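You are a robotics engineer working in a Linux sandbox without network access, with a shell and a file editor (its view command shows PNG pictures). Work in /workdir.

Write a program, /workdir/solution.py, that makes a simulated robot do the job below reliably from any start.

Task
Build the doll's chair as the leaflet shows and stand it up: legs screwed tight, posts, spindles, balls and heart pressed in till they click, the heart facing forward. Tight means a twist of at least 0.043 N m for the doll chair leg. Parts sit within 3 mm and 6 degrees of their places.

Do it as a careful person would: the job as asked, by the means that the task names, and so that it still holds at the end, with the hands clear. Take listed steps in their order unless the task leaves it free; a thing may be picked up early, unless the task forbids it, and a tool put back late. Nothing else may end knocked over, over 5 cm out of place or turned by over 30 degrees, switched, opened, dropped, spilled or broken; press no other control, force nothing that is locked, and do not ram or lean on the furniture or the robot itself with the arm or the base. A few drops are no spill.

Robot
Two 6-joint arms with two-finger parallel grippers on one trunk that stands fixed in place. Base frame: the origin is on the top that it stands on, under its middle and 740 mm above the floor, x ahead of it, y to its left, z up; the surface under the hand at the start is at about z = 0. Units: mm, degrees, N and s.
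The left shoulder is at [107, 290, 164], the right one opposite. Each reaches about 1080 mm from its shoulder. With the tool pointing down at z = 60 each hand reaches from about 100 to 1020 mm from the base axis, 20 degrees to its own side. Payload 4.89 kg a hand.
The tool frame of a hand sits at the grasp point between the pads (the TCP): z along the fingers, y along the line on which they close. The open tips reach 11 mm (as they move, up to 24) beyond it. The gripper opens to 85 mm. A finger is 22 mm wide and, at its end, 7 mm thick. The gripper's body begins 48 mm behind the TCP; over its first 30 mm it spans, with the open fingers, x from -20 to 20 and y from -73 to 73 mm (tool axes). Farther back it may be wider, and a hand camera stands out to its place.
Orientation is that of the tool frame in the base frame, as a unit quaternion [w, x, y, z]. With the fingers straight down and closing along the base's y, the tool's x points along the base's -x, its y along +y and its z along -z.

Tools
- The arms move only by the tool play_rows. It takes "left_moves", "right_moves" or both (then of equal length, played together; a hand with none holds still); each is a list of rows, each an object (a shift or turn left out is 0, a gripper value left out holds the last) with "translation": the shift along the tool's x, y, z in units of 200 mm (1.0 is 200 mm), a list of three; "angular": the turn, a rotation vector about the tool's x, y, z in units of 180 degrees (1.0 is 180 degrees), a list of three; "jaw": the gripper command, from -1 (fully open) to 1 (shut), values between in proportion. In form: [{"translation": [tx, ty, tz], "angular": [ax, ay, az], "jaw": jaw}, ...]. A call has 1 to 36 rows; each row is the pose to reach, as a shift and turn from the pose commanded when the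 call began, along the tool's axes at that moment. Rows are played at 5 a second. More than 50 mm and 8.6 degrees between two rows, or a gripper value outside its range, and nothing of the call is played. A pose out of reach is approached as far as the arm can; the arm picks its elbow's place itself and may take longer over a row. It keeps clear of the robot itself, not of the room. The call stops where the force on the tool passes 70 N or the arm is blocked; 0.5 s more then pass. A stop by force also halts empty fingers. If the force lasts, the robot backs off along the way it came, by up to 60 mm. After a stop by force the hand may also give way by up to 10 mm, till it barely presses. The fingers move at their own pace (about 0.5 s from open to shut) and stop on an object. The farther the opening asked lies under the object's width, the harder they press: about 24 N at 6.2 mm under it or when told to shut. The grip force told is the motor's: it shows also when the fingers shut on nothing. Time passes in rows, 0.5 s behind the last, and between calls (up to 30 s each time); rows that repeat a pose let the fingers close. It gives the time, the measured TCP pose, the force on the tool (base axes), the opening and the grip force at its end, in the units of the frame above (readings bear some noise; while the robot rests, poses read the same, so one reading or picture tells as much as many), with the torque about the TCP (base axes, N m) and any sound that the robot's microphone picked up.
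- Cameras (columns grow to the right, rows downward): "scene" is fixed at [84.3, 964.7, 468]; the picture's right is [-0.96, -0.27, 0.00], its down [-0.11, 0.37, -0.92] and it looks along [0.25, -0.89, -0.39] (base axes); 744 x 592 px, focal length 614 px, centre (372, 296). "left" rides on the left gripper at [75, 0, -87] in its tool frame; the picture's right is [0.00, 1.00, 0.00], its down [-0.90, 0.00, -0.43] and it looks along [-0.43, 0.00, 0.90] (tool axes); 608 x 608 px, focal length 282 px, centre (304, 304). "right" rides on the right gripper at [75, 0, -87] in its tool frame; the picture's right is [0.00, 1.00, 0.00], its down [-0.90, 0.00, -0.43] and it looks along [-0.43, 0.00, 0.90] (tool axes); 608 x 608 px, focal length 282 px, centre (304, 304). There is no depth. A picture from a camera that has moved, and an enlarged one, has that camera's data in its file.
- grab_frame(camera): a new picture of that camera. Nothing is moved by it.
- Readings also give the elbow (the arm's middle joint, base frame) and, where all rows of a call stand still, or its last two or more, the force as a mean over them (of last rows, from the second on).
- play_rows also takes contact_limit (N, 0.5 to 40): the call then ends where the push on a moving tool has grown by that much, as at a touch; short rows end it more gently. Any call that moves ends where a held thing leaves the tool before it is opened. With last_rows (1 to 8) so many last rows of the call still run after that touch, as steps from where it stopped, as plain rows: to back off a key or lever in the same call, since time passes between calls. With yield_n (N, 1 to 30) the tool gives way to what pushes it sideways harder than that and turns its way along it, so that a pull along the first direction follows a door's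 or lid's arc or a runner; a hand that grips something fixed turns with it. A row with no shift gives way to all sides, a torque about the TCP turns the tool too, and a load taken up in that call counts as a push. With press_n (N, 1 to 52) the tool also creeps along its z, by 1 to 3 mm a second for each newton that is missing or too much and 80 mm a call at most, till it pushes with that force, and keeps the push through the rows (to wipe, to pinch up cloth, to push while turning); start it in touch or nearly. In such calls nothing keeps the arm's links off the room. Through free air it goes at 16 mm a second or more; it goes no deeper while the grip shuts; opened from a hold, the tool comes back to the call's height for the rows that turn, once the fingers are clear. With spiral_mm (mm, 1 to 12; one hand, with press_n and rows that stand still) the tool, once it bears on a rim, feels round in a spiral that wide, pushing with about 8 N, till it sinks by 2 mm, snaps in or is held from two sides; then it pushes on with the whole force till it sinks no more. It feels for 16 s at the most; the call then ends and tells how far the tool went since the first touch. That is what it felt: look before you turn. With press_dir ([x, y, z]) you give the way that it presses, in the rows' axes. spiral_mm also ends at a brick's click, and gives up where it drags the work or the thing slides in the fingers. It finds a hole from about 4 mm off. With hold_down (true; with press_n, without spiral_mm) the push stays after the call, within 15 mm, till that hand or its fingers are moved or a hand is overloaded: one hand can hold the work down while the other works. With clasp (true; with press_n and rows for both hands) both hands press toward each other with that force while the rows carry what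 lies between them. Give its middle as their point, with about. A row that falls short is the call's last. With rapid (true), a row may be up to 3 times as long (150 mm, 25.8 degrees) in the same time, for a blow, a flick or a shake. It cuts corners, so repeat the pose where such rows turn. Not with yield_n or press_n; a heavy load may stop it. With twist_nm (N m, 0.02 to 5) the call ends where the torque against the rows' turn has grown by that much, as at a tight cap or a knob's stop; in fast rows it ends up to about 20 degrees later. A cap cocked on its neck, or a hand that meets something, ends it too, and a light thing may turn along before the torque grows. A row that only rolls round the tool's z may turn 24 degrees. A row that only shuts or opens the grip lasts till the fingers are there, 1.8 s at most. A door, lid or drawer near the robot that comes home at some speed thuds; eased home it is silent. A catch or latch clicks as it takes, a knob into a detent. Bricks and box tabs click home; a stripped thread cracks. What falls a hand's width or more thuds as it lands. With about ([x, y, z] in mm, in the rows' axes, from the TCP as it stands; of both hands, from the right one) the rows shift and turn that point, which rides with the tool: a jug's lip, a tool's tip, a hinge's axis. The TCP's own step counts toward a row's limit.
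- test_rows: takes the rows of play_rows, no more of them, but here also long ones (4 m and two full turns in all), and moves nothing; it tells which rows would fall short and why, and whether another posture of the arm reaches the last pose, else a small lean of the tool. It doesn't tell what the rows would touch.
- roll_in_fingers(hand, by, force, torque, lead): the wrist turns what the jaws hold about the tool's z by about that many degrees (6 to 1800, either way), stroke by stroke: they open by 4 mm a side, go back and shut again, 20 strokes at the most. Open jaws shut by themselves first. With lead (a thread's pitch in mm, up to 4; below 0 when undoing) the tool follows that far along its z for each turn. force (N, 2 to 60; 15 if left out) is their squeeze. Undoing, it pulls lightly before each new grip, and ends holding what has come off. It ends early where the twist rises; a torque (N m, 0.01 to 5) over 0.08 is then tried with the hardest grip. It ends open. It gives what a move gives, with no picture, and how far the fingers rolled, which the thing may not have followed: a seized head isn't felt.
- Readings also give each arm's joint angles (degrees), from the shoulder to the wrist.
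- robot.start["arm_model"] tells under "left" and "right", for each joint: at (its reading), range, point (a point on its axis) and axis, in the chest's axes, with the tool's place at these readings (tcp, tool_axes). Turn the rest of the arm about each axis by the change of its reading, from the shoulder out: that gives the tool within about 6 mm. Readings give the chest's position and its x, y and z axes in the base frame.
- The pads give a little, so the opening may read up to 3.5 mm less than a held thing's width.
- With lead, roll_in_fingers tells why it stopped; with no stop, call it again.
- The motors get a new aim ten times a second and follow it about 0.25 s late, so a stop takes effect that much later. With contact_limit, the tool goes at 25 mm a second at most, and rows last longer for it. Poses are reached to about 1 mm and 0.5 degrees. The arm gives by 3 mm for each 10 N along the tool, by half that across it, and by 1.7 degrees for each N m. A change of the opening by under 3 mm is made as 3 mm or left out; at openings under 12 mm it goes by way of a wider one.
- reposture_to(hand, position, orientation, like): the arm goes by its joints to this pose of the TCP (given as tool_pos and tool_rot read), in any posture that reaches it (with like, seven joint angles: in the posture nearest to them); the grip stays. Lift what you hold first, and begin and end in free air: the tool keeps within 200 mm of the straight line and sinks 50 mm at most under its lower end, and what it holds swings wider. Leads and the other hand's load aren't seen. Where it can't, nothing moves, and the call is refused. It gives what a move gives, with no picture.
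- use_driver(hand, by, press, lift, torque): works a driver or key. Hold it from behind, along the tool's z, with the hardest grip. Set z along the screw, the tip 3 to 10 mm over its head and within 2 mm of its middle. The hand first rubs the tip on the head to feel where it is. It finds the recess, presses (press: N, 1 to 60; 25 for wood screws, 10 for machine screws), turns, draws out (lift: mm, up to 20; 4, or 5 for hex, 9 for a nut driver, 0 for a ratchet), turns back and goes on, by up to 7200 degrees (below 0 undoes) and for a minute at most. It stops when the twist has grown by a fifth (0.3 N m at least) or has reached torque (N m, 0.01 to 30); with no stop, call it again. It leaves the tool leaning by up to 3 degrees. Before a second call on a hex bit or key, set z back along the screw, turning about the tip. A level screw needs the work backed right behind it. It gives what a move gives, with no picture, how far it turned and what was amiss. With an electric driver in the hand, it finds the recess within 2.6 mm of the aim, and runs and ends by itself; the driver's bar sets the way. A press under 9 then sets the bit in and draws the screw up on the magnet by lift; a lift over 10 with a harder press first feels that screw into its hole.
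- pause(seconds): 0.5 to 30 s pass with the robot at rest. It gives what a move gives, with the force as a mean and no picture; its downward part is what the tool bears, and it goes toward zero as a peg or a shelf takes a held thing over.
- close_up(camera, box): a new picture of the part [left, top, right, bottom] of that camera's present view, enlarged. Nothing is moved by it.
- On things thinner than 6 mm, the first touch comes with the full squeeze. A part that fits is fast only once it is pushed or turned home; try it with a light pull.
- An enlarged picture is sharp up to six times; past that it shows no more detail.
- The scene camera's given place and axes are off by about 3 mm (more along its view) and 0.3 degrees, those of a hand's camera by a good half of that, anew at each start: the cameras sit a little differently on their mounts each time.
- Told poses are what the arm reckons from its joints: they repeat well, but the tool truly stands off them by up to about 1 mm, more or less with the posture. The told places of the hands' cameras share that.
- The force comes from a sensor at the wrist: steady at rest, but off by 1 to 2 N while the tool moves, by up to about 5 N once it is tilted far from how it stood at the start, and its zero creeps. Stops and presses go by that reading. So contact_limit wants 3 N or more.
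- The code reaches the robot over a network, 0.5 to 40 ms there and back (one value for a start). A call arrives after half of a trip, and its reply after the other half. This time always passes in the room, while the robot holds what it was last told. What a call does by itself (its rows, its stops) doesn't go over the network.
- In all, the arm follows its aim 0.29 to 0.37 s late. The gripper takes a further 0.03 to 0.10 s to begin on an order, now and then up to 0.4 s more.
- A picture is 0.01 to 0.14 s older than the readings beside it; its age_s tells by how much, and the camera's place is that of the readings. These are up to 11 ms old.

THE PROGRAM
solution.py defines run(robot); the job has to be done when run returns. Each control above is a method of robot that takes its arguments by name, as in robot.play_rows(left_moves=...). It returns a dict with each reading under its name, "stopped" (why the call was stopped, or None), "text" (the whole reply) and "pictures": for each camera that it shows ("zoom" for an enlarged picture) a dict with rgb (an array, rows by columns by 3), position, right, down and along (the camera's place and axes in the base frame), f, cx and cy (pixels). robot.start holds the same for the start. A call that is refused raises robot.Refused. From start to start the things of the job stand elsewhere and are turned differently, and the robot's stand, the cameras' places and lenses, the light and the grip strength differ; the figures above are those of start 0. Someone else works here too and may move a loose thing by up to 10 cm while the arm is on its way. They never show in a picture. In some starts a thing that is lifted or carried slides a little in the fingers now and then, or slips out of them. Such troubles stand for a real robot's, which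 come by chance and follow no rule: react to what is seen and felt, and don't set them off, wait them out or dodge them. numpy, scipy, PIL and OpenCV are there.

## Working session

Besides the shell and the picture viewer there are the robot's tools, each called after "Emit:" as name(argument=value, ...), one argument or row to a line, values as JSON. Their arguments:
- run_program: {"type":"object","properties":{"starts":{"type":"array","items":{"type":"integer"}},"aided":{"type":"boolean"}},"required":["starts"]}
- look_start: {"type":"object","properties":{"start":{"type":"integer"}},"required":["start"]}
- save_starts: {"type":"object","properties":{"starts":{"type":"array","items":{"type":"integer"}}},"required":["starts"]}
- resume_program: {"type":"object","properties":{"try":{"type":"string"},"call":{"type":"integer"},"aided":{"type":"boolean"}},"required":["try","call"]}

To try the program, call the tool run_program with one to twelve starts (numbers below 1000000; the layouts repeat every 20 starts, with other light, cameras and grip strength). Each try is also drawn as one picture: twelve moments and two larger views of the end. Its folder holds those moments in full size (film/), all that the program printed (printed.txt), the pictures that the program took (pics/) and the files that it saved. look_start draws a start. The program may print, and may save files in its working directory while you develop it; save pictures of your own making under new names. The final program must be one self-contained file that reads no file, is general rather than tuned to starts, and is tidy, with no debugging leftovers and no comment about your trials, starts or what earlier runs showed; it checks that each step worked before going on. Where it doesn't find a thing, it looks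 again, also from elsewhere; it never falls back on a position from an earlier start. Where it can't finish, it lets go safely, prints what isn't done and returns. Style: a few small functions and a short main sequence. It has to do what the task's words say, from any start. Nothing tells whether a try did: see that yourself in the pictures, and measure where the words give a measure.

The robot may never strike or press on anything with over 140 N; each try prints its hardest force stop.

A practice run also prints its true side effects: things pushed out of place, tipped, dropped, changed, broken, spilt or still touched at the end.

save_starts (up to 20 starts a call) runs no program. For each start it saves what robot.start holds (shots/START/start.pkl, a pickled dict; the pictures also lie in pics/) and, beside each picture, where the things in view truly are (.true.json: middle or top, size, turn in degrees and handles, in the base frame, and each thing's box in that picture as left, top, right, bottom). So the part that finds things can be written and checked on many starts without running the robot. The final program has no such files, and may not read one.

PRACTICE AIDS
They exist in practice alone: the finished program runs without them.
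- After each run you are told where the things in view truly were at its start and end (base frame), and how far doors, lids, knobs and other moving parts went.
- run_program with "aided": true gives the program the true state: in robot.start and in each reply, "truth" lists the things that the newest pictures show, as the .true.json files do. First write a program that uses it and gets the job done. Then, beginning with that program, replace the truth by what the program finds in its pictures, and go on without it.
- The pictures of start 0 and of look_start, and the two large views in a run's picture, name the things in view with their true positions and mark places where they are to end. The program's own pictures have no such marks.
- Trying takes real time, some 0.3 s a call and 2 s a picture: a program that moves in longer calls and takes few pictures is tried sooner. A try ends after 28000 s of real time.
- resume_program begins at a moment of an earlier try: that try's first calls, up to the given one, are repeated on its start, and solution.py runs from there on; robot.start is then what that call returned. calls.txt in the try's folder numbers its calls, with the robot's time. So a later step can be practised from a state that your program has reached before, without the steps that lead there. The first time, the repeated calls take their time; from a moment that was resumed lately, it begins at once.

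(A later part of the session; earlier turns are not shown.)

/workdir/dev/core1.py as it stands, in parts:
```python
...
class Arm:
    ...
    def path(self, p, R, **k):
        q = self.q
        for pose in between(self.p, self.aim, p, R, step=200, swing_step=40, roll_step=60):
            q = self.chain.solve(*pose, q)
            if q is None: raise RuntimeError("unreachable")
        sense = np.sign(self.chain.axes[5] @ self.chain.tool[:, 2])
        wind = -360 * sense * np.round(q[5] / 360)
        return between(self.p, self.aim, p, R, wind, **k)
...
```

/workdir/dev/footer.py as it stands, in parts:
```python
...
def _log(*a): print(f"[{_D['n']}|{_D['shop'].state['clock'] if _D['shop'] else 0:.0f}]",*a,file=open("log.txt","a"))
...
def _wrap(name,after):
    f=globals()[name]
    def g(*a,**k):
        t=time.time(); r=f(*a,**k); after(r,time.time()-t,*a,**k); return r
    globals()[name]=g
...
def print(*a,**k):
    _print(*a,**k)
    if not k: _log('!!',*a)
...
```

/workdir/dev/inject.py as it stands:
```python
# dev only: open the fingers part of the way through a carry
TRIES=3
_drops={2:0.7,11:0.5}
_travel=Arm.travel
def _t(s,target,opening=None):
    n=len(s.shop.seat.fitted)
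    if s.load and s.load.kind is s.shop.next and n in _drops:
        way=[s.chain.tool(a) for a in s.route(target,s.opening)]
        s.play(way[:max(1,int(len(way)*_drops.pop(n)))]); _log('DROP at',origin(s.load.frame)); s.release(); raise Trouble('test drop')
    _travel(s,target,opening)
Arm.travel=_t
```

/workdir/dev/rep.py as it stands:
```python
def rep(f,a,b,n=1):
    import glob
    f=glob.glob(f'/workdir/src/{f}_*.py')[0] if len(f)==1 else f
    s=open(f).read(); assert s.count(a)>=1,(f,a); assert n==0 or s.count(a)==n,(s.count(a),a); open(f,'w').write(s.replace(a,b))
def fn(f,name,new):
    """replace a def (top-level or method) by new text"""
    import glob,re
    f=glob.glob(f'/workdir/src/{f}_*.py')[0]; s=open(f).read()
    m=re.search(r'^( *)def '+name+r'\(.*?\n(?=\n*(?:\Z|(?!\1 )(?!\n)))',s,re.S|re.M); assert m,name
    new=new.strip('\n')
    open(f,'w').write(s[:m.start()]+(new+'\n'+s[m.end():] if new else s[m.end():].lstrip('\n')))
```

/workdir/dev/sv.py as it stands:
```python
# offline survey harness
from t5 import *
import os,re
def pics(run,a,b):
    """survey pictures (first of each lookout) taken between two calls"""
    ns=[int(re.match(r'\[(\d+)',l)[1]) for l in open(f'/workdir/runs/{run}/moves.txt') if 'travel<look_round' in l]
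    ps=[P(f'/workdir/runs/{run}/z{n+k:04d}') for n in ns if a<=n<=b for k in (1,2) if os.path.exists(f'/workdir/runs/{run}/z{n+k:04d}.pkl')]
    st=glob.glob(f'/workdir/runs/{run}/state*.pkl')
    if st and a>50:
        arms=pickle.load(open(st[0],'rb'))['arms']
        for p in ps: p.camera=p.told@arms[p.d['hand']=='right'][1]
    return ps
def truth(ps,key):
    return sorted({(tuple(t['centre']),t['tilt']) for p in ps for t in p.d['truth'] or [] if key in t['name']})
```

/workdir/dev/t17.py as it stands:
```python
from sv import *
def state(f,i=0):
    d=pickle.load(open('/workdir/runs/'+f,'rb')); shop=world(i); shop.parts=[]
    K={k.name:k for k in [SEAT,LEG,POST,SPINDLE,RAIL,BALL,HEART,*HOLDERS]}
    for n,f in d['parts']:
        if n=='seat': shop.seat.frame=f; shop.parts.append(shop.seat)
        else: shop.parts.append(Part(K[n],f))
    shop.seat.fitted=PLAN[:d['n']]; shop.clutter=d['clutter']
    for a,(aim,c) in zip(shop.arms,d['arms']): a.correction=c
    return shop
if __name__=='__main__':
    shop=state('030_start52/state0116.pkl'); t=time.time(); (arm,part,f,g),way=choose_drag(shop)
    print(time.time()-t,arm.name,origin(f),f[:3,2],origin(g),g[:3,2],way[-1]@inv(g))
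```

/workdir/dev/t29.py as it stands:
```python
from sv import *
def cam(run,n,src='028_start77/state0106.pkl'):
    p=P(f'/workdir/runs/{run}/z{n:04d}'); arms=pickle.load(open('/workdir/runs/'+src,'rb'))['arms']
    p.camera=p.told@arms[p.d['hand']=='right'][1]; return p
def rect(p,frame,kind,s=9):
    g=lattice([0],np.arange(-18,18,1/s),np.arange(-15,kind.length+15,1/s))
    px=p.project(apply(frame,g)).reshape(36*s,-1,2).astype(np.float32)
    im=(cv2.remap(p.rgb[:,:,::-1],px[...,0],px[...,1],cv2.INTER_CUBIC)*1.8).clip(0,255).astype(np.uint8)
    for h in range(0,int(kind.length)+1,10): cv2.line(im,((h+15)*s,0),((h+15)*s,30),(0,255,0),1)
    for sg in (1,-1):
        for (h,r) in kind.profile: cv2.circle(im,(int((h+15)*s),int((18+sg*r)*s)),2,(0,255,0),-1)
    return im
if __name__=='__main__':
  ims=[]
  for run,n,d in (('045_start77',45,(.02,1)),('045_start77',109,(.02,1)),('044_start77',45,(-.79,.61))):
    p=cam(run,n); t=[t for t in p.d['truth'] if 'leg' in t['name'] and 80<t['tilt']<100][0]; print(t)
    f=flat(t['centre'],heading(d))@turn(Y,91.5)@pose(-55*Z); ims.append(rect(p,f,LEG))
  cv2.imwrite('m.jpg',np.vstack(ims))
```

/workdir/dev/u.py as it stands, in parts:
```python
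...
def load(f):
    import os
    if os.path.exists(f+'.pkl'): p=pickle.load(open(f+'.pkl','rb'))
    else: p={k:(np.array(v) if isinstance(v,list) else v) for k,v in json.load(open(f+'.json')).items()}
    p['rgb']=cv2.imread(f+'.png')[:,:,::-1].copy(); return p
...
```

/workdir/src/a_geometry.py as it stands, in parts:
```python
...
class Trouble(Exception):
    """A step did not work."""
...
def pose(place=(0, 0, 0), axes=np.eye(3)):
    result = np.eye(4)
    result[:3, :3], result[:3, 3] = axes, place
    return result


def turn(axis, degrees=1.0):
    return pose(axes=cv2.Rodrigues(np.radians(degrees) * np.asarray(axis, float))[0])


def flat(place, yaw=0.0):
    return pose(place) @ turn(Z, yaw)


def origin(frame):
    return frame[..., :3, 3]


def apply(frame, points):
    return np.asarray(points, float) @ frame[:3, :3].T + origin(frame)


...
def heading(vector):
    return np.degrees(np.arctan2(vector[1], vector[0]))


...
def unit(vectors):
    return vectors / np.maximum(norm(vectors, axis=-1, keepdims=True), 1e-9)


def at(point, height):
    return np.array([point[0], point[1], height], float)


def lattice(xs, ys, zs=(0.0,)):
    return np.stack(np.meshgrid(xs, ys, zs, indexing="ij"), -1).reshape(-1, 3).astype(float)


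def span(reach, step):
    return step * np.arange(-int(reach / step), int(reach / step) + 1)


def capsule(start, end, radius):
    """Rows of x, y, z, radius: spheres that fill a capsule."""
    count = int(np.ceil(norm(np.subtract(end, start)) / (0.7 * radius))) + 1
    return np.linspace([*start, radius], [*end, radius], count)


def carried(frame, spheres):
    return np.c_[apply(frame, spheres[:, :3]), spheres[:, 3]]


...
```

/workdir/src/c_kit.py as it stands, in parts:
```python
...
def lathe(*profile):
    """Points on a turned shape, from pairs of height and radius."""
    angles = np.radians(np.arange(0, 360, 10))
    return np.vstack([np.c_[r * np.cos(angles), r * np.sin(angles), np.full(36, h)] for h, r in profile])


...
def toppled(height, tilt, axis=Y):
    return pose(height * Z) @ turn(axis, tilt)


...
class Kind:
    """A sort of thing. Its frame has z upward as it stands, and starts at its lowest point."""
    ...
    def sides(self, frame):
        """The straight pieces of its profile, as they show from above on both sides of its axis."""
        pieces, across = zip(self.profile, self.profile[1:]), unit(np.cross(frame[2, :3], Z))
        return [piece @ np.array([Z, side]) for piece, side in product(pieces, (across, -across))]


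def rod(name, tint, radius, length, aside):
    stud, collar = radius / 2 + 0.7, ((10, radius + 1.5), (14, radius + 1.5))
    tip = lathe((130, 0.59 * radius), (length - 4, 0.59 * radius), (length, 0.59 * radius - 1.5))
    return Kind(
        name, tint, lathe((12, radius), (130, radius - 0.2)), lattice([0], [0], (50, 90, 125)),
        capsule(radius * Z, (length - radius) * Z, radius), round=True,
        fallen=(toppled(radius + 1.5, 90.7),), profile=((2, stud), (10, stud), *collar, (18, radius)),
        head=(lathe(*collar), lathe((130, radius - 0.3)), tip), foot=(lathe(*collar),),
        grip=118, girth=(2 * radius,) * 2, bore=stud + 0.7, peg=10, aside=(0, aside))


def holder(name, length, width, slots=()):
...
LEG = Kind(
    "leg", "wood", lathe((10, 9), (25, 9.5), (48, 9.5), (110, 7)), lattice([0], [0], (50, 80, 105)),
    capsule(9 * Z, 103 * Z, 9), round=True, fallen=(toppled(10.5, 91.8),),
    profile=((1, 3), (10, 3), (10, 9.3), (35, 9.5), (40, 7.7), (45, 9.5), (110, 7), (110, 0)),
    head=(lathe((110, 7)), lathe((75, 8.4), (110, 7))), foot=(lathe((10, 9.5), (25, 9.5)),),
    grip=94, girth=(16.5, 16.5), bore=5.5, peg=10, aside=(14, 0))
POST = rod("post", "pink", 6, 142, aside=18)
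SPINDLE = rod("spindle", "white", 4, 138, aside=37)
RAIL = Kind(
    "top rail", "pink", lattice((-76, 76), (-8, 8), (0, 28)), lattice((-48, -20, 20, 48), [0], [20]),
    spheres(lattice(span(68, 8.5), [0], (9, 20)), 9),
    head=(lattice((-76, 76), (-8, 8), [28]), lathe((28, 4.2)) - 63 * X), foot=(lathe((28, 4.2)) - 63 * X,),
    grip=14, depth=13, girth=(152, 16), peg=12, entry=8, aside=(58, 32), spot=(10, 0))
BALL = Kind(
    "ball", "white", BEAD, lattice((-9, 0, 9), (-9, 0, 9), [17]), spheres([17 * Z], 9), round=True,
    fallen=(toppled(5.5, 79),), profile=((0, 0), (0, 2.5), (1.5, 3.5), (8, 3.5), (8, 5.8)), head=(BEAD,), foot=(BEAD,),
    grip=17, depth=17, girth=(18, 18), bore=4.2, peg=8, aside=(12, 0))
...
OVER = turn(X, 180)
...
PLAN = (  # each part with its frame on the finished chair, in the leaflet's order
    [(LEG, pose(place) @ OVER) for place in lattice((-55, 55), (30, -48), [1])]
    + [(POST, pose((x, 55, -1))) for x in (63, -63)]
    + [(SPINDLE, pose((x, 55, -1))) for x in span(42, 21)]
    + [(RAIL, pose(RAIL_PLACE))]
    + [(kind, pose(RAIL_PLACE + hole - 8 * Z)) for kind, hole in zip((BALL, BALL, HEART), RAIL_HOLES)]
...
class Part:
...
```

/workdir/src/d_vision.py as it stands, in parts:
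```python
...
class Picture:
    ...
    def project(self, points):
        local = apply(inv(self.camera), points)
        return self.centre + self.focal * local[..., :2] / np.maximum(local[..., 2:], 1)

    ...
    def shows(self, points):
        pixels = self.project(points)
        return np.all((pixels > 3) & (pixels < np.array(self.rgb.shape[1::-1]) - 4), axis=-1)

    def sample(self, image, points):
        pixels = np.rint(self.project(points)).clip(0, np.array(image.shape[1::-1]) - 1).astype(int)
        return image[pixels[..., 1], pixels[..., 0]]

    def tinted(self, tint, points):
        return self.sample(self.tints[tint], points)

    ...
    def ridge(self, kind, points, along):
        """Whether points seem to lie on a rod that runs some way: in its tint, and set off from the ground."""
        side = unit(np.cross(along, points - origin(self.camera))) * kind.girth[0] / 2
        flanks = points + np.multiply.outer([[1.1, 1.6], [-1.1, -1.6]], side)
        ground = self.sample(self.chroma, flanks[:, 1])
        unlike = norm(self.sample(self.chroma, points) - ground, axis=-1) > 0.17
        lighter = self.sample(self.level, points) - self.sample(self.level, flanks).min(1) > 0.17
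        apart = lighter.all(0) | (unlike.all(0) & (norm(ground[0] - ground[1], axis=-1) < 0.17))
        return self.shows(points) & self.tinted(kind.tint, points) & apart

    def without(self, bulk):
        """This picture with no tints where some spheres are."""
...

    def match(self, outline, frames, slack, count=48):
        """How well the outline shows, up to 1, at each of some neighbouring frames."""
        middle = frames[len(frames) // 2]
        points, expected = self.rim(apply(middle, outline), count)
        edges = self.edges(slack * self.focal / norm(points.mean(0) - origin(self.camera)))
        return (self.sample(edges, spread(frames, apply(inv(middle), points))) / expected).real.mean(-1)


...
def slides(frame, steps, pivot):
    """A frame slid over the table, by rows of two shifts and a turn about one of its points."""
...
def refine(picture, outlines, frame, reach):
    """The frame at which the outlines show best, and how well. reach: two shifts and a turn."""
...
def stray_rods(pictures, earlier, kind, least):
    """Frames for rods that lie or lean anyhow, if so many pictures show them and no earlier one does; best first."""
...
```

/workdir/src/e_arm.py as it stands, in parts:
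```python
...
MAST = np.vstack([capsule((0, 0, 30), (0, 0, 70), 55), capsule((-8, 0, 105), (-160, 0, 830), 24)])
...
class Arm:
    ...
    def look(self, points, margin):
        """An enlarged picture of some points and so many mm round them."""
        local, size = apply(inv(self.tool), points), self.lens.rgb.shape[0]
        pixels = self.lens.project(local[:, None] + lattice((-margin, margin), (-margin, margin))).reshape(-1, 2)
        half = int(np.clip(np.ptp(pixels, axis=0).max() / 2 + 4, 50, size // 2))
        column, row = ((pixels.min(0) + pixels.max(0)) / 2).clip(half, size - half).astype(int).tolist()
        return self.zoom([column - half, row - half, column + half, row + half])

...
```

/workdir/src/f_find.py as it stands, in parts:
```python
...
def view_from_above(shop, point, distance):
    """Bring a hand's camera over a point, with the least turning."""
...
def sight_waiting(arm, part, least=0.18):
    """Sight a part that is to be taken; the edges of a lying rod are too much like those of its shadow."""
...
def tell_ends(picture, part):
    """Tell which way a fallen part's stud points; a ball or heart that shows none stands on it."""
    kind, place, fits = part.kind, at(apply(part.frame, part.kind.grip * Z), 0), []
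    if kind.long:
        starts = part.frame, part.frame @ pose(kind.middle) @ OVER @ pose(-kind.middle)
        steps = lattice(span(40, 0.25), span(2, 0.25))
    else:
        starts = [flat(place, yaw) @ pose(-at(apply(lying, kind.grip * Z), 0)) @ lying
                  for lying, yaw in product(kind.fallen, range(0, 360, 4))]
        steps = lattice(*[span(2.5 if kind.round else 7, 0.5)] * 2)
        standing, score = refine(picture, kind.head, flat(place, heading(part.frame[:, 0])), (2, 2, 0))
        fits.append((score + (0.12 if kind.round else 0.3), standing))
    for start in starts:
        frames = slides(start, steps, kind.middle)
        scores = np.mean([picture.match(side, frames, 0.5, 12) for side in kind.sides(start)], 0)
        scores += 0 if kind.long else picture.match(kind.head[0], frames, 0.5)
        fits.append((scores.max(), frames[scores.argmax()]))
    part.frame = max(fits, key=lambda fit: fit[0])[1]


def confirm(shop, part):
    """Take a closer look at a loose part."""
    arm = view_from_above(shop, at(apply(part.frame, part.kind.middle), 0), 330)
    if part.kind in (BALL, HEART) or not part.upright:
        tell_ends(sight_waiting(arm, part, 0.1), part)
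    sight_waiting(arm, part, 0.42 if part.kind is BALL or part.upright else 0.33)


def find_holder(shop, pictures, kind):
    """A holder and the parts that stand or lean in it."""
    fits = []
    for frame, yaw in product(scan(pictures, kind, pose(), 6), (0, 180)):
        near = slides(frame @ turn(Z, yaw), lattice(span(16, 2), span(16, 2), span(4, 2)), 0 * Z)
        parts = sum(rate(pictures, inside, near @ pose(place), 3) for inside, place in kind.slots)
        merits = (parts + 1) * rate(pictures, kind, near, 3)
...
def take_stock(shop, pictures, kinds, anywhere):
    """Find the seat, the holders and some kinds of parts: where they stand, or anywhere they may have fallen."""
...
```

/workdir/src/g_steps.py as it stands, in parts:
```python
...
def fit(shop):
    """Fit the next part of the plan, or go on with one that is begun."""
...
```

View /workdir/dev/m.jpg

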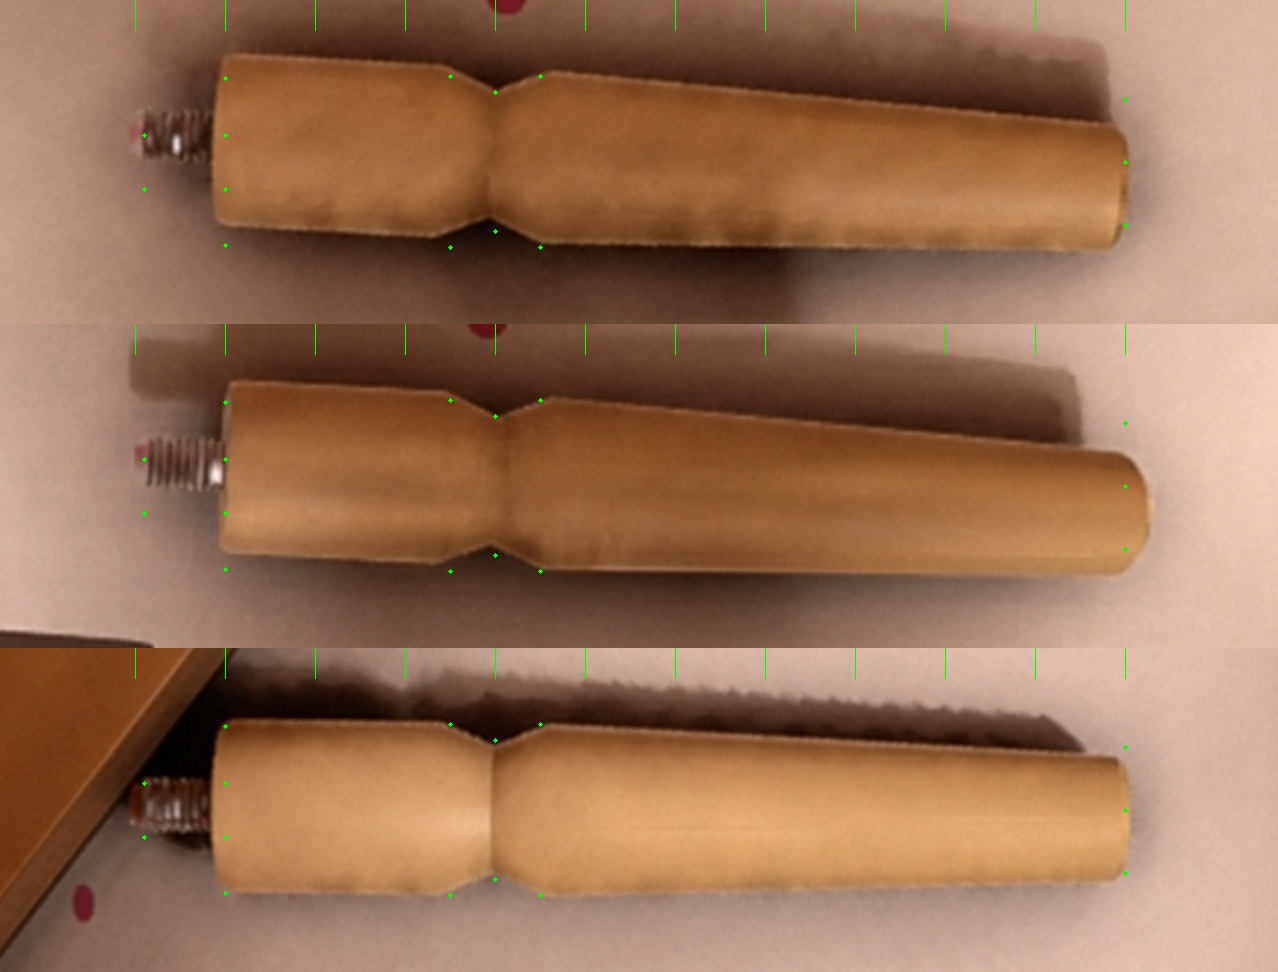

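```bash
cd /workdir; python3 - <<'E'
import sys; sys.path.insert(0,'dev')
from rep import *
rep('c','(10, 9.3), (35, 9.5), (40, 7.7), (45, 9.5)','(10, 9.5), (34.5, 9.5), (40.5, 7), (46.5, 9.5)')
rep('f','lattice(span(40, 0.25), span(2, 0.25))','lattice(span(40, 0.4), span(3, 0.5), span(5, 0.5))')
rep('f','''    part.frame = max(fits, key=lambda fit: fit[0])[1]
''','''    score, part.frame = max(fits, key=lambda fit: fit[0])
    return [round(float(s),2) for s,_ in fits]
''')
E
cd dev; cat > t30.py <<'E'
from t29 import *
K=dict(leg=LEG,post=POST,spindle=SPINDLE); ims=[]
for f in sorted(glob.glob('/workdir/runs/0[234]*/log.txt')):
    run=f.split('/')[-2]
    for l in open(f):
        m=re.match(r'\[(\d+)\|.*lying (leg|post|spindle) \[(.*?)\] \[(.*?)\] err=\[(.*?)\]',l)
        if not m: continue
        src=sorted(glob.glob(f'/workdir/runs/02[68]_{run[4:]}/state*.pkl'))
        if not src: continue
        p=cam(run,int(m[1]),src[0][14:]); kind=K[m[2]]; o=np.array(m[3].split(),float); d=unit(np.array(m[4].split(','),float))
        part=Part(kind,flat(o,heading(d))@turn(Y,np.degrees(np.arccos(d[2])))); t=time.time()
        s=tell_ends(p,part); c=apply(part.frame,kind.length/2*Z)
        T=[t['centre'] for t in p.d['truth'] if m[2] in t['name']]
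        print(run,m[1],m[2],s,T and min([c-t for t in T],key=norm),round(time.time()-t,1))
E
python3 t30.py
```

```text
031_start52 37 spindle [0.38, 0.53] [-0.1   0.09  0.5 ] 1.3
031_start52 79 spindle [0.35, 0.49] [0.55 1.41 0.5 ] 1.3
032_start52 38 spindle [0.5, 0.37] [0.36 0.68 0.5 ] 1.4
032_start52 63 spindle [0.4, 0.66] [ 0.44  1.95 -0.57] 1.3
032_start52 98 spindle [0.68, 0.4] [0.1  0.96 0.5 ] 1.3
033_start52 38 spindle [0.54, 0.38] [0.76 1.6  0.5 ] 1.3
033_start52 63 spindle [0.6, 0.38] [-0.13  1.14 -0.79] 1.3
033_start52 201 spindle [0.31, 0.23] [-3.45  4.62 12.53] 0.9
035_start77 424 spindle [0.57, 0.36] [0.24 0.39 0.89] 0.9
037_start77 46 post [0.47, 0.36] [3.39 3.58 0.5 ] 0.9
037_start77 124 post [0.46, 0.38] [1.23 1.47 0.5 ] 0.9
037_start77 190 post [0.5, 0.38] [1.42 1.15 0.5 ] 0.9
037_start77 242 post [0.56, 0.36] [0.68 0.33 0.5 ] 0.9
038_start77 45 post [0.45, 0.41] [-2.8  -1.13  0.5 ] 1.3
038_start77 164 post [0.4, 0.49] [-1.55 -1.13  0.5 ] 1.3
044_start77 45 leg [0.56, 0.33] [-0.7  0.3  1.5] 2.1
045_start77 45 leg [0.35, 0.47] [-0.16  0.23  1.5 ] 2.0
045_start77 234 leg [0.36, 0.29] [  87.97 -399.14  -28.11] 2.2
045_start77 302 leg [0.27, 0.3] [  44.3  -394.92  -52.5 ] 2.3
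```

```bash
cd /workdir/dev; cat >> t30.py <<'E'
        if kind is not LEG and (run[:3],m[1]) in (('031','37'),('031','79'),('037','46'),('037','124'),('038','45'),('038','164')):
            im=rect(p,part.frame,kind,7)[50:-50]; ims.append(im[:,:1170])
cv2.imwrite('m.jpg',np.vstack(ims))
E
python3 t30.py >/dev/null
```

```text
(no output)
```

View /workdir/dev/m.jpg

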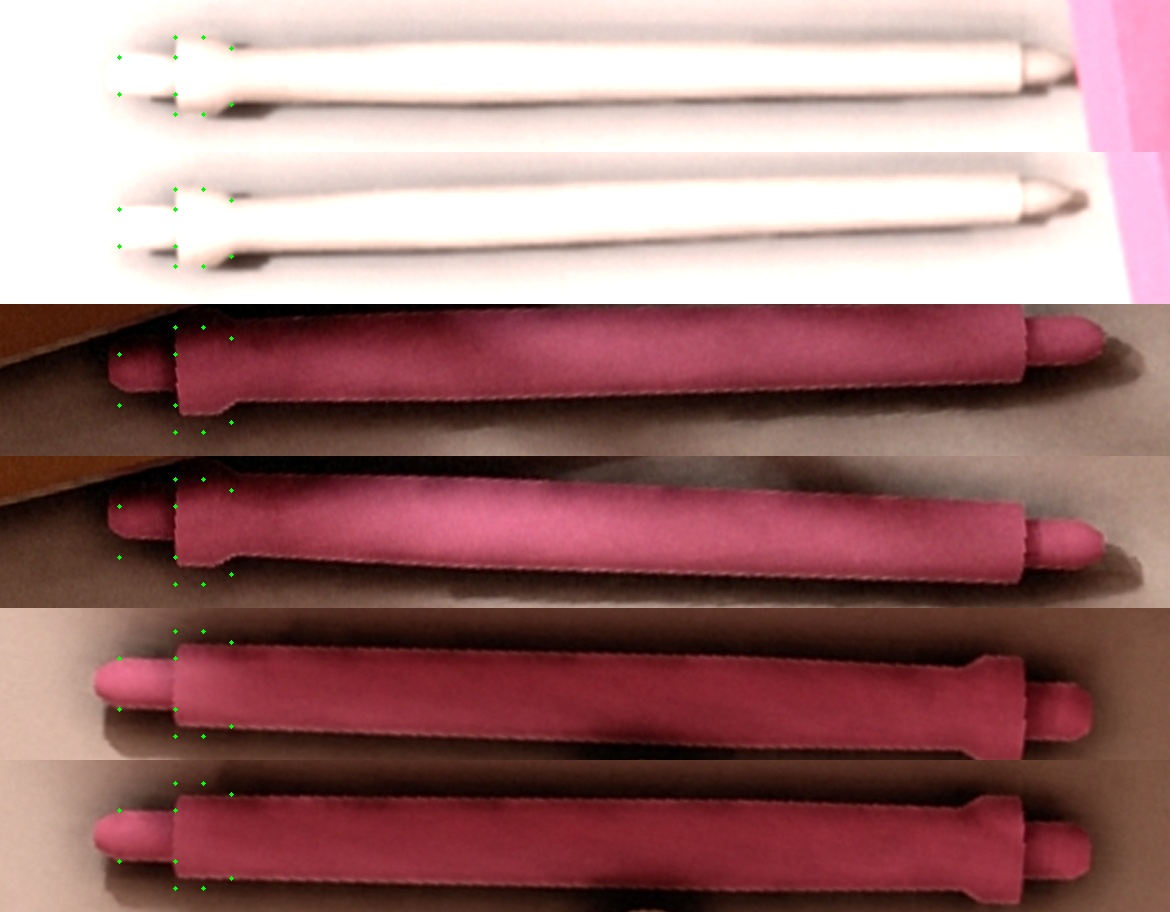

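```bash
cd /workdir; python3 - <<'E'
import sys; sys.path.insert(0,'dev')
from rep import *
fn('c','rod','''
def rod(name, tint, radius, length, aside):
    stud, collar = radius / 2 + 1, ((10, radius + 1.5), (14, radius + 1.5))
    neck, tip = (130, radius - 0.3), ((130, 0.59 * radius), (length - 4, 0.59 * radius), (length, 0.59 * radius - 1.5))
    return Kind(
        name, tint, lathe((12, radius), neck), lattice([0], [0], (50, 90, 125)),
        capsule(radius * Z, (length - radius) * Z, radius), round=True, fallen=(toppled(radius + 1.5, 90.7),),
        profile=((2, stud), (10, stud), *collar, (18, radius), (123, neck[1]), neck, *tip),
        head=(lathe(*collar), lathe(neck), lathe(*tip)), foot=(lathe(*collar),),
        grip=118, girth=(2 * radius,) * 2, bore=stud + 0.4, peg=10, aside=(0, aside))
''')
fn('d','edges','''
    def edges(self, blur, faint):
        """Edges as complex numbers of twice their angle, near 1 in size unless their contrast is faint."""
        blur = 2 ** round(np.log2(np.clip(blur, 1, 16)))
        if (blur, faint) not in self.edge_maps:
            down, right = np.gradient(cv2.GaussianBlur(self.light, (0, 0), blur) * blur, axis=(0, 1))
            power = cv2.dilate((right**2 + down**2).sum(-1), np.ones((2 * blur + 1,) * 2)) + faint**2
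            self.edge_maps[blur, faint] = np.pad((((right + 1j * down) ** 2).sum(-1) / power)[1:-1, 1:-1], 1)
        return self.edge_maps[blur, faint]
''')
rep('d','def match(self, outline, frames, slack, count=48):','def match(self, outline, frames, slack, count=48, faint=0.02):')
rep('d','origin(self.camera)))\n        return (self.sample(edges','origin(self.camera)), faint)\n        return (self.sample(edges')
rep('f','picture.match(side, frames, 0.5, 12)','picture.match(side, frames, 0.5, 12, FAINT)')
E
cd dev; sed -i 's/^K=dict/FAINT=float(sys.argv[1]); import lib; lib.FAINT=FAINT\nK=dict/' t30.py; python3 t30.py 0.2 > o1.txt &  python3 t30.py 0.1 > o2.txt; wait; paste o2.txt <(cut -d' ' -f4- o1.txt)
```

```text
031_start52 37 spindle [0.26, 0.29] [-0.26 -0.96  0.5 ] 2.5	[0.15, 0.19] [-0.26 -0.96  0.5 ] 3.4
031_start52 79 spindle [0.24, 0.3] [-0.36 -0.87  0.5 ] 2.4	[0.15, 0.19] [-0.36 -0.87  0.5 ] 3.2
032_start52 38 spindle [0.28, 0.24] [-0.4  -0.57  0.5 ] 2.8	[0.18, 0.15] [-0.4  -0.57  0.5 ] 3.3
032_start52 63 spindle [0.22, 0.42] [-0.2   0.09 -0.57] 2.8	[0.14, 0.26] [-0.2   0.09 -0.57] 3.3
032_start52 98 spindle [0.43, 0.26] [-0.4   0.13  0.5 ] 2.8	[0.27, 0.16] [-0.4   0.13  0.5 ] 3.3
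033_start52 38 spindle [0.29, 0.23] [-0.5  -0.47  0.5 ] 2.9	[0.18, 0.15] [-0.5  -0.47  0.5 ] 2.6
033_start52 63 spindle [0.37, 0.23] [-0.73 -0.74 -0.79] 2.4	[0.22, 0.13] [-0.73 -0.74 -0.79] 2.4
033_start52 201 spindle [0.15, 0.16] [-0.48  3.63  8.54] 2.3	[0.1, 0.11] [-0.48  3.63  8.54] 2.3
035_start77 424 spindle [0.45, 0.25] [-0.02 -0.01  0.89] 2.3	[0.39, 0.21] [-0.02 -0.01  0.89] 2.2
037_start77 46 post [0.43, 0.31] [0.92 0.34 0.5 ] 2.3	[0.35, 0.23] [0.92 0.34 0.5 ] 2.2
037_start77 124 post [0.4, 0.33] [1.12 0.84 0.5 ] 2.5	[0.32, 0.27] [1.12 0.84 0.5 ] 2.3
037_start77 190 post [0.46, 0.32] [-0.07 -0.18  0.5 ] 2.2	[0.38, 0.26] [-0.07 -0.18  0.5 ] 2.8
037_start77 242 post [0.42, 0.32] [1.06 0.66 0.5 ] 2.3	[0.34, 0.25] [ 0.3 -0.   0.5] 2.9
038_start77 45 post [0.23, 0.34] [-0.49  0.5   0.5 ] 2.2	[0.19, 0.3] [-0.49  0.5   0.5 ] 3.1
038_start77 164 post [0.4, 0.25] [-0.24  0.68  0.5 ] 2.5	[0.34, 0.2] [-0.24  0.68  0.5 ] 2.6
044_start77 45 leg [0.43, 0.25] [-0.7  0.3  1.5] 2.1	[0.34, 0.22] [-0.39  0.05  1.5 ] 1.7
045_start77 45 leg [0.26, 0.43] [-0.16  0.23  1.5 ] 1.7	[0.23, 0.37] [-0.16  0.23  1.5 ] 1.7
045_start77 234 leg [0.3, 0.25] [  87.97 -399.14  -28.11] 2.0	[0.24, 0.24] [  87.97 -399.14  -28.11] 2.1
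045_start77 302 leg [0.22, 0.24] [  43.27 -404.51  -52.5 ] 2.2	[0.18, 0.22] [  43.27 -404.51  -52.5 ] 1.6
```

View /workdir/dev/m.jpg

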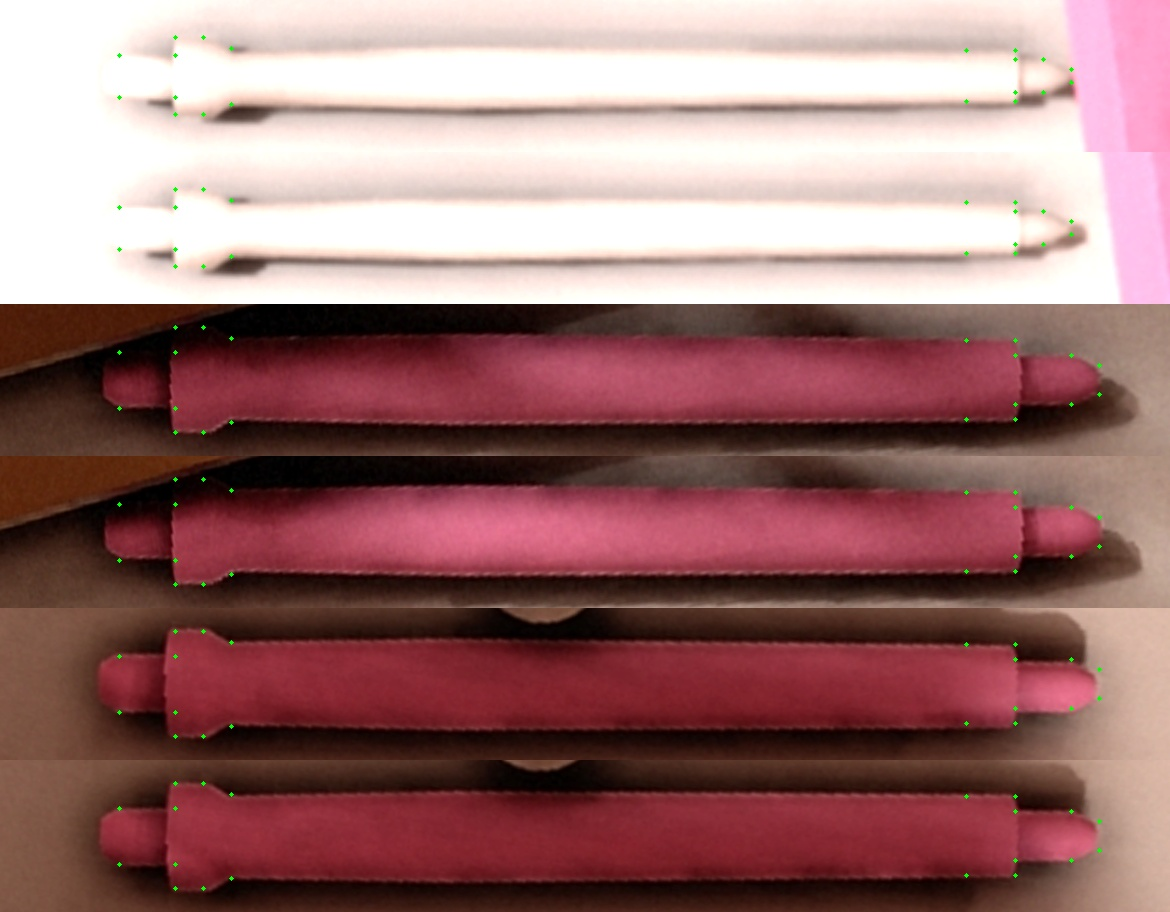

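```bash
cd /workdir; python3 - <<'E'
import sys; sys.path.insert(0,'dev')
from rep import *
fn('f','tell_ends','''
def fit_profile(picture, kind, frame, steps):
    """How well a lying part's profile shows at best within some steps of a frame, and where."""
    frames = slides(frame, steps, kind.middle)
    scores = np.mean([picture.match(side, frames, SL, 12, FAINT) for side in kind.sides(frame)], 0)
    scores += 0 if kind.long else picture.match(kind.head[0], frames, 0.5)
    return scores.max(), frames[scores.argmax()]


def tell_ends(picture, part):
    """Tell which end of a fallen rod is its stud."""
    kind, fits = part.kind, []
    for start in (part.frame, part.frame @ pose(kind.middle) @ OVER @ pose(-kind.middle)):
        _, rough = fit_profile(picture, kind, start, lattice(span(40, 0.5), span(3, 0.5), span(5, 0.5)))
        fits.append(fit_profile(picture, kind, rough, lattice(span(1, 0.1), span(0.5, 0.1), span(0.5, 0.1))))
    score, part.frame = max(fits, key=lambda fit: fit[0])
    return [round(float(s),2) for s,_ in fits]


def tell_stance(picture, part):
    """Tell which way the stud of a ball or the heart points; one that shows none stands on it."""
    kind, place = part.kind, at(apply(part.frame, part.kind.grip * Z), 0)
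    reach, start = (2.5, 0.12) if kind is BALL else (7, 0.3)
    standing, score = refine(picture, kind.head, flat(place, heading(part.frame[:, 0])), (2, 2, 0))
    fits = [(score + start, standing)]
    for lying, yaw in product(kind.fallen, range(0, 360, 4)):
        frame = flat(place, yaw) @ pose(-at(apply(lying, kind.grip * Z), 0)) @ lying
        fits.append(fit_profile(picture, kind, frame, lattice(span(reach, 0.5), span(reach, 0.5))))
    part.frame = max(fits, key=lambda fit: fit[0])[1]
''')
E
cd dev; sed -i 's/lib.FAINT=FAINT/lib.FAINT=FAINT; lib.SL=float(sys.argv[2])/' t30.py; for a in "0.03 0.3" "0.06 0.3"; do python3 t30.py $a > "o_$a.txt" & done; wait;  for a in "0.03 0.7" "0.06 0.7"; do python3 t30.py $a > "o_$a.txt" & done; wait; paste <(cut -d' ' -f1-5 "o_0.03 0.3.txt") <(cut -d' ' -f4-5 "o_0.06 0.3.txt") <(cut -d' ' -f4-5 "o_0.03 0.7.txt") <(cut -d' ' -f4-5 "o_0.06 0.7.txt"); rm o_*
```

```text
031_start52 37 spindle [0.39, 0.46]	[0.34, 0.4]	[0.4, 0.38]	[0.36, 0.35]
031_start52 79 spindle [0.39, 0.46]	[0.32, 0.41]	[0.38, 0.4]	[0.35, 0.37]
032_start52 38 spindle [0.45, 0.4]	[0.39, 0.32]	[0.37, 0.38]	[0.34, 0.35]
032_start52 63 spindle [0.38, 0.58]	[0.3, 0.53]	[0.38, 0.54]	[0.33, 0.51]
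032_start52 98 spindle [0.61, 0.39]	[0.54, 0.33]	[0.54, 0.37]	[0.51, 0.35]
033_start52 38 spindle [0.48, 0.38]	[0.41, 0.31]	[0.4, 0.37]	[0.37, 0.34]
033_start52 63 spindle [0.55, 0.37]	[0.48, 0.31]	[0.49, 0.37]	[0.46, 0.34]
033_start52 201 spindle [0.18, 0.19]	[0.15, 0.17]	[0.17, 0.15]	[0.14, 0.14]
035_start77 424 spindle [0.58, 0.31]	[0.56, 0.29]	[0.55, 0.29]	[0.54, 0.29]
037_start77 46 post [0.51, 0.39]	[0.48, 0.36]	[0.52, 0.42]	[0.51, 0.41]
037_start77 124 post [0.47, 0.43]	[0.44, 0.39]	[0.5, 0.43]	[0.49, 0.42]
037_start77 190 post [0.55, 0.41]	[0.53, 0.38]	[0.59, 0.4]	[0.58, 0.39]
037_start77 242 post [0.55, 0.4]	[0.52, 0.37]	[0.59, 0.43]	[0.58, 0.39]
038_start77 45 post [0.31, 0.43]	[0.28, 0.42]	[0.31, 0.48]	[0.3, 0.48]
038_start77 164 post [0.44, 0.3]	[0.43, 0.31]	[0.49, 0.32]	[0.49, 0.31]
044_start77 45 leg [0.56, 0.34]	[0.5, 0.31]	[0.58, 0.35]	[0.54, 0.33]
045_start77 45 leg [0.35, 0.5]	[0.3, 0.49]	[0.4, 0.56]	[0.34, 0.54]
045_start77 234 leg [0.36, 0.28]	[0.34, 0.26]	[0.39, 0.33]	[0.37, 0.31]
045_start77 302 leg [0.27, 0.3]	[0.25, 0.29]	[0.32, 0.41]	[0.27, 0.37]
```

```bash
cd /workdir; python3 - <<'E'
import sys; sys.path.insert(0,'dev')
from rep import *
fn('f','fit_profile','''
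def fit_profile(picture, kind, frame, steps):
    """How well a lying part's profile shows at best within some steps of a frame, and where."""
    frames, (slack, faint) = slides(frame, steps, kind.middle), (0.3, 0.06) if kind.long else (0.5, 0.02)
    scores = np.mean([picture.match(side, frames, slack, 12, faint) for side in kind.sides(frame)], 0)
    scores += 0 if kind.long else picture.match(kind.head[0], frames, slack)
    return scores.max(), frames[scores.argmax()]
''')
fn('f','tell_ends','''
def tell_ends(picture, part):
    """Tell which end of a fallen rod is its stud. Gives how well its profile shows."""
    kind, fits = part.kind, []
    for start in (part.frame, part.frame @ pose(kind.middle) @ OVER @ pose(-kind.middle)):
        _, rough = fit_profile(picture, kind, start, lattice(span(40, 0.5), span(3, 0.5), span(5, 0.5)))
        fits.append(fit_profile(picture, kind, rough, lattice(span(1, 0.1), span(0.5, 0.1), span(0.5, 0.1))))
    score, part.frame = max(fits, key=lambda fit: fit[0])
    return score
''')
fn('f','confirm','''
def confirm(shop, part):
    """Take a closer look at a loose part."""
    kind = part.kind
    arm = view_from_above(shop, at(apply(part.frame, kind.middle), 0), 330)
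    if kind.long:
        tell_ends(sight_waiting(arm, part, 0.33), part)
        if tell_ends(arm.look(apply(part.frame, kind.outline), 14), part) < 0.37 and kind is LEG:
            raise Trouble("that piece of wood is no leg")
    else:
        if kind is not RAIL:
            tell_stance(sight_waiting(arm, part, 0.1), part)
        sight_waiting(arm, part, 0.42 if kind is BALL or part.upright else 0.33)
''')
E
cat >> dev/footer.py <<'E'
_wrap('fit_profile',lambda r,dt,p,k,f,steps:k.long and len(steps)<5000 and _log(f' profile {r[0]:.2f}'))
E
cd dev; cat > t31.py <<'E'
from t29 import *
run='045_start77'
ps=[cam(run,n) for n in (135,136,138,139,148,149,151,152)]
d=pickle.load(open('/workdir/runs/028_start77/state0166.pkl','rb')); earlier=[]
for n,c in d['earlier']: p=P('/workdir/runs/028_start77/'+n); p.camera=c; earlier.append(p)
print(truth(ps,'leg'))
ims=[]
for p in ps+earlier:
    c=p.project(np.array([250,117,9.]))
    if p.shows(np.array([250,117,9.])): ims.append(cv2.getRectSubPix(p.rgb[:,:,::-1].copy(),(260,260),tuple(map(float,c))))
cv2.imwrite('m.jpg',(np.hstack(ims)*1.5).clip(0,255))
for f in stray_rods(ps,earlier,LEG,0.3): print(apply(f,55*Z),f[:3,2])
E
python3 t31.py
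```

```text
[((250.0, 117.0, 9.0), 88), ((304.0, 19.0, 63.0), 180), ((382.0, 12.0, 63.0), 180), ((391.0, 122.0, 63.0), 180)]
[382.29   4.    63.52] [ 0.   -0.21  0.98]
[214.78 208.43 177.53] [0.24 0.02 0.97]
[393.1  123.54  62.5 ] [-0.04  0.06  1.  ]
[303.33  19.37  61.51] [ 0.01 -0.1   0.99]
[ 416.67 -398.53   10.5 ] [ 0. -1.  0.]
[238.51 150.42 179.62] [-0.14 -0.45  0.88]
[ 368.46 -150.06   46.77] [-0.29  0.61  0.73]
[269.73 138.41  58.67] [ 0.11 -0.55  0.83]
[291.96  88.19 175.69] [ 0.15 -0.56  0.81]
[ 357.98 -623.89   30.5 ] [ 0. -1.  0.]
[ 308.74 -417.69   10.5 ] [-0.06 -1.    0.  ]
[223.23 211.62  82.61] [0.44 0.09 0.89]
[ 287.28 -333.96  128.5 ] [ 0. -1.  0.]
[102.54 343.31 174.6 ] [0.43 0.09 0.9 ]
[420.87 -77.1  128.5 ] [ 0.38 -0.92  0.  ]
[ 414.29 -128.91   10.5 ] [-0.33  0.95  0.  ]
[ 257.89 -356.74   10.5 ] [ 0.02 -1.    0.  ]
[381.64 111.87 128.5 ] [-0.61 -0.79  0.  ]
[ 315.17 -322.21   10.5 ] [ 0.98 -0.18  0.  ]
[ 514.17 -731.63   10.5 ] [ 0.2  -0.98  0.  ]
[ 93.34 385.32 128.5 ] [-0.41 -0.91  0.  ]
[ 421.15 -147.51   81.52] [ 0.01 -0.19  0.98]
[ 377.45 -121.82  128.5 ] [ 0.88 -0.48  0.  ]
[ 353.47 -290.01  183.55] [0.01 0.31 0.95]
[ 384.76 -279.04   77.69] [-0.35  0.46  0.81]
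[ 305.27 -232.85  173.68] [0.33 0.46 0.82]
[ 441.86 -570.22  128.5 ] [ 0.2  -0.98  0.  ]
[ 467.85 -364.68   10.5 ] [ 0.37 -0.93  0.  ]
[366.92 -49.02 128.5 ] [ 0.51 -0.86  0.  ]
[ 412.27 -205.45   30.5 ] [-0.54 -0.84  0.  ]
[ 313.17 -324.68   72.77] [0.06 0.69 0.73]
[ 383.78 -190.39  168.58] [-0.2   0.35  0.92]
[172.68 140.46 164.87] [ 0.15 -0.76  0.63]
[317.13 -77.68 145.2 ] [ 0.36 -0.88  0.3 ]
[431.44 189.66  30.5 ] [0.61 0.79 0.  ]
[ 468.78 -454.47   10.5 ] [ 0.21 -0.98  0.  ]
[ 419.91 -310.21  128.5 ] [ 0.07 -1.    0.  ]
[ 325.68 -157.89  128.5 ] [ 0.43 -0.9   0.  ]
[578.65 138.74  10.5 ] [-1.   -0.06  0.  ]
[369.22 -91.48  61.55] [0.25 0.17 0.95]
[445.93 251.19  10.5 ] [-0.03 -1.    0.  ][ WARN:0@1.927] global loadsave.cpp:1063 imwrite_ Unsupported depth image for selected encoder is fallbacked to CV_8U.
```

View /workdir/dev/m.jpg

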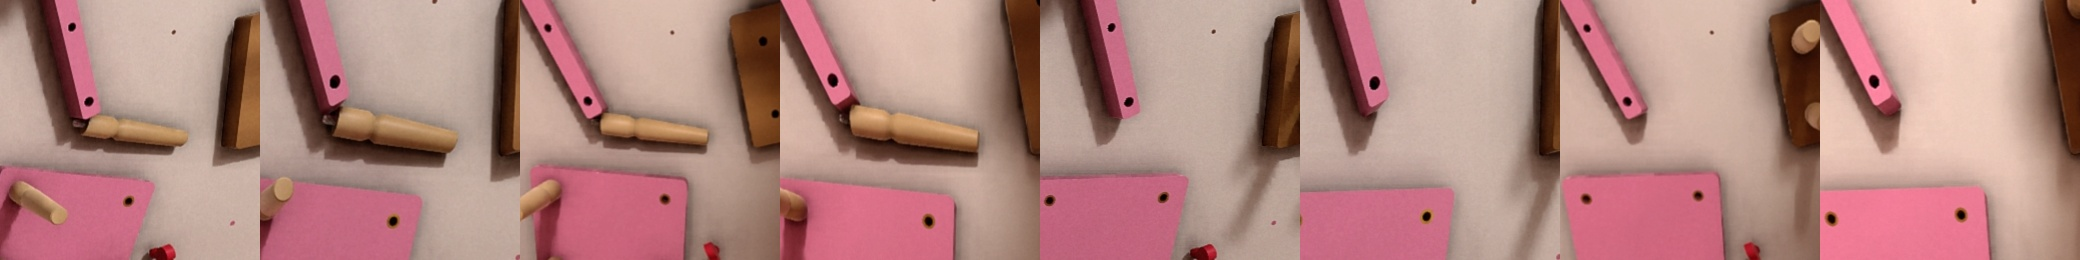

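```bash
cd /workdir/dev; cat > t31.py <<'E'
from t29 import *
run='045_start77'
ps=[cam(run,n) for n in (135,136,138,139,148,149,151,152)]
for yaw in range(80,125,5):
    a=apply(turn(Z,yaw),X); pts=np.array([250,117,9.])+np.linspace(-40,40,20)[:,None]*a
    print(yaw,[ (round(float(p.ridge(LEG,pts,a).mean()),2),round(float(p.tinted('wood',pts).mean()),2)) for p in ps if p.shows(pts).all()])
p=ps[0]; a=apply(turn(Z,100),X); s=np.cross(Z,a)
for p in ps:
  if p.shows(np.array([250,117,9.])): print(p.sample(p.chroma,np.array([250,117,9.])+np.array([-13.2,-9,0,9,13.2])[:,None]*s).ravel())
E
python3 t31.py
```

```text
80 [(0.1, 1.0), (0.0, 1.0), (0.45, 1.0), (0.1, 1.0)]
85 [(0.05, 1.0), (0.0, 1.0), (0.35, 1.0), (0.05, 1.0)]
90 [(0.1, 1.0), (0.05, 1.0), (0.2, 1.0), (0.0, 1.0)]
95 [(0.1, 0.9), (0.1, 0.9), (0.15, 0.95), (0.0, 0.9)]
100 [(0.05, 0.75), (0.1, 0.7), (0.2, 0.85), (0.0, 0.85)]
105 [(0.0, 0.7), (0.05, 0.7), (0.1, 0.8), (0.1, 0.75)]
110 [(0.0, 0.7), (0.0, 0.55), (0.05, 0.75), (0.0, 0.7)]
115 [(0.0, 0.6), (0.0, 0.55), (0.05, 0.65), (0.05, 0.65)]
120 [(0.0, 0.55), (0.0, 0.5), (0.05, 0.55), (0.0, 0.6)]
[ 0.48 -0.28  0.44 -0.42  0.25 -0.32  0.18 -0.22  0.11 -0.08]
[ 0.54 -0.28  0.49 -0.43  0.26 -0.34  0.19 -0.24  0.11 -0.07]
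[ 0.47 -0.23  0.48 -0.36  0.27 -0.36  0.24 -0.28  0.15 -0.09]
[ 0.54 -0.3   0.51 -0.38  0.3  -0.38  0.24 -0.3   0.14 -0.08]
```

```bash
cd /workdir; python3 - <<'E'
import sys; sys.path.insert(0,'dev')
from rep import *
rep('d','''        apart = lighter.all(0) | (unlike.all(0) & (norm(ground[0] - ground[1], axis=-1) < 0.17))
        return self.shows(points) & self.tinted(kind.tint, points) & apart
''','''        bare = (norm(ground[0] - ground[1], axis=-1) > 0.17) & (kind.tint == "white")  # the table between two things
        return self.shows(points) & self.tinted(kind.tint, points) & (lighter.all(0) | (unlike.all(0) & ~bare))
''')
E
cd dev; cat > t31.py <<'E'
from t29 import *
from t17 import state
def go(run,a,b,st,kind,n):
    ns=[int(re.match(r'\[(\d+)',l)[1]) for l in open(f'/workdir/runs/{run}/moves.txt') if re.search(r'travel<.*,(429|430)\.\d\] q6',l)]
    ps=[cam(run,m+k) for m in ns if a<=m<=b for k in (1,2)]
    d=pickle.load(open('/workdir/runs/028_start77/'+st,'rb')); earlier=[]
    for m,c in d['earlier']: p=P('/workdir/runs/028_start77/'+m); p.camera=c; earlier.append(p)
    shop=state('028_start77/'+st); shop.seat.fitted=PLAN[:n]; shop.earlier=earlier; shop.holders={}
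    take_stock(shop,ps,[],True)
    fitted = [Part(kind, shop.seat.frame @ socket) for its, socket in shop.seat.fitted if its is kind]
    known = np.vstack([MAST] + [carried(part.frame, part.bulk) for part in shop.parts + fitted if part.kind.grip])
    print(run,len(ps),[t for t in truth(ps,kind.name) if 20<t[1]<160])
    for f in stray_rods([p.without(known) for p in ps],earlier,kind,0.6)[:5]: print('  ',apply(f,kind.length/2*Z),f[:3,2])
go('045_start77',133,146,'state0166.pkl',LEG,3)
go('045_start77',11,25,'state0166.pkl',LEG,2)
go('044_start77',11,25,'state0166.pkl',LEG,2)
go('037_start77',10,25,'state0338.pkl',POST,4)
go('038_start77',10,25,'state0338.pkl',POST,4)
E
python3 t31.py
```

```text
Traceback (most recent call last):
  File "/workdir/dev/t31.py", line 14, in <module>
    go('045_start77',133,146,'state0166.pkl',LEG,3)
    ~~^^^^^^^^^^^^^^^^^^^^^^^^^^^^^^^^^^^^^^^^^^^^^
  File "/workdir/dev/t31.py", line 9, in go
    take_stock(shop,ps,[],True)
    ~~~~~~~~~~^^^^^^^^^^^^^^^^^
  File "<string>", line 1032, in take_stock
  File "<string>", line 956, in find_seat
  File "<string>", line 477, in scan
  File "<string>", line 468, in agreement
TypeError: ufunc 'bitwise_and' not supported for the input types, and the inputs could not be safely coerced to any supported types according to the casting rule ''safe''
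```

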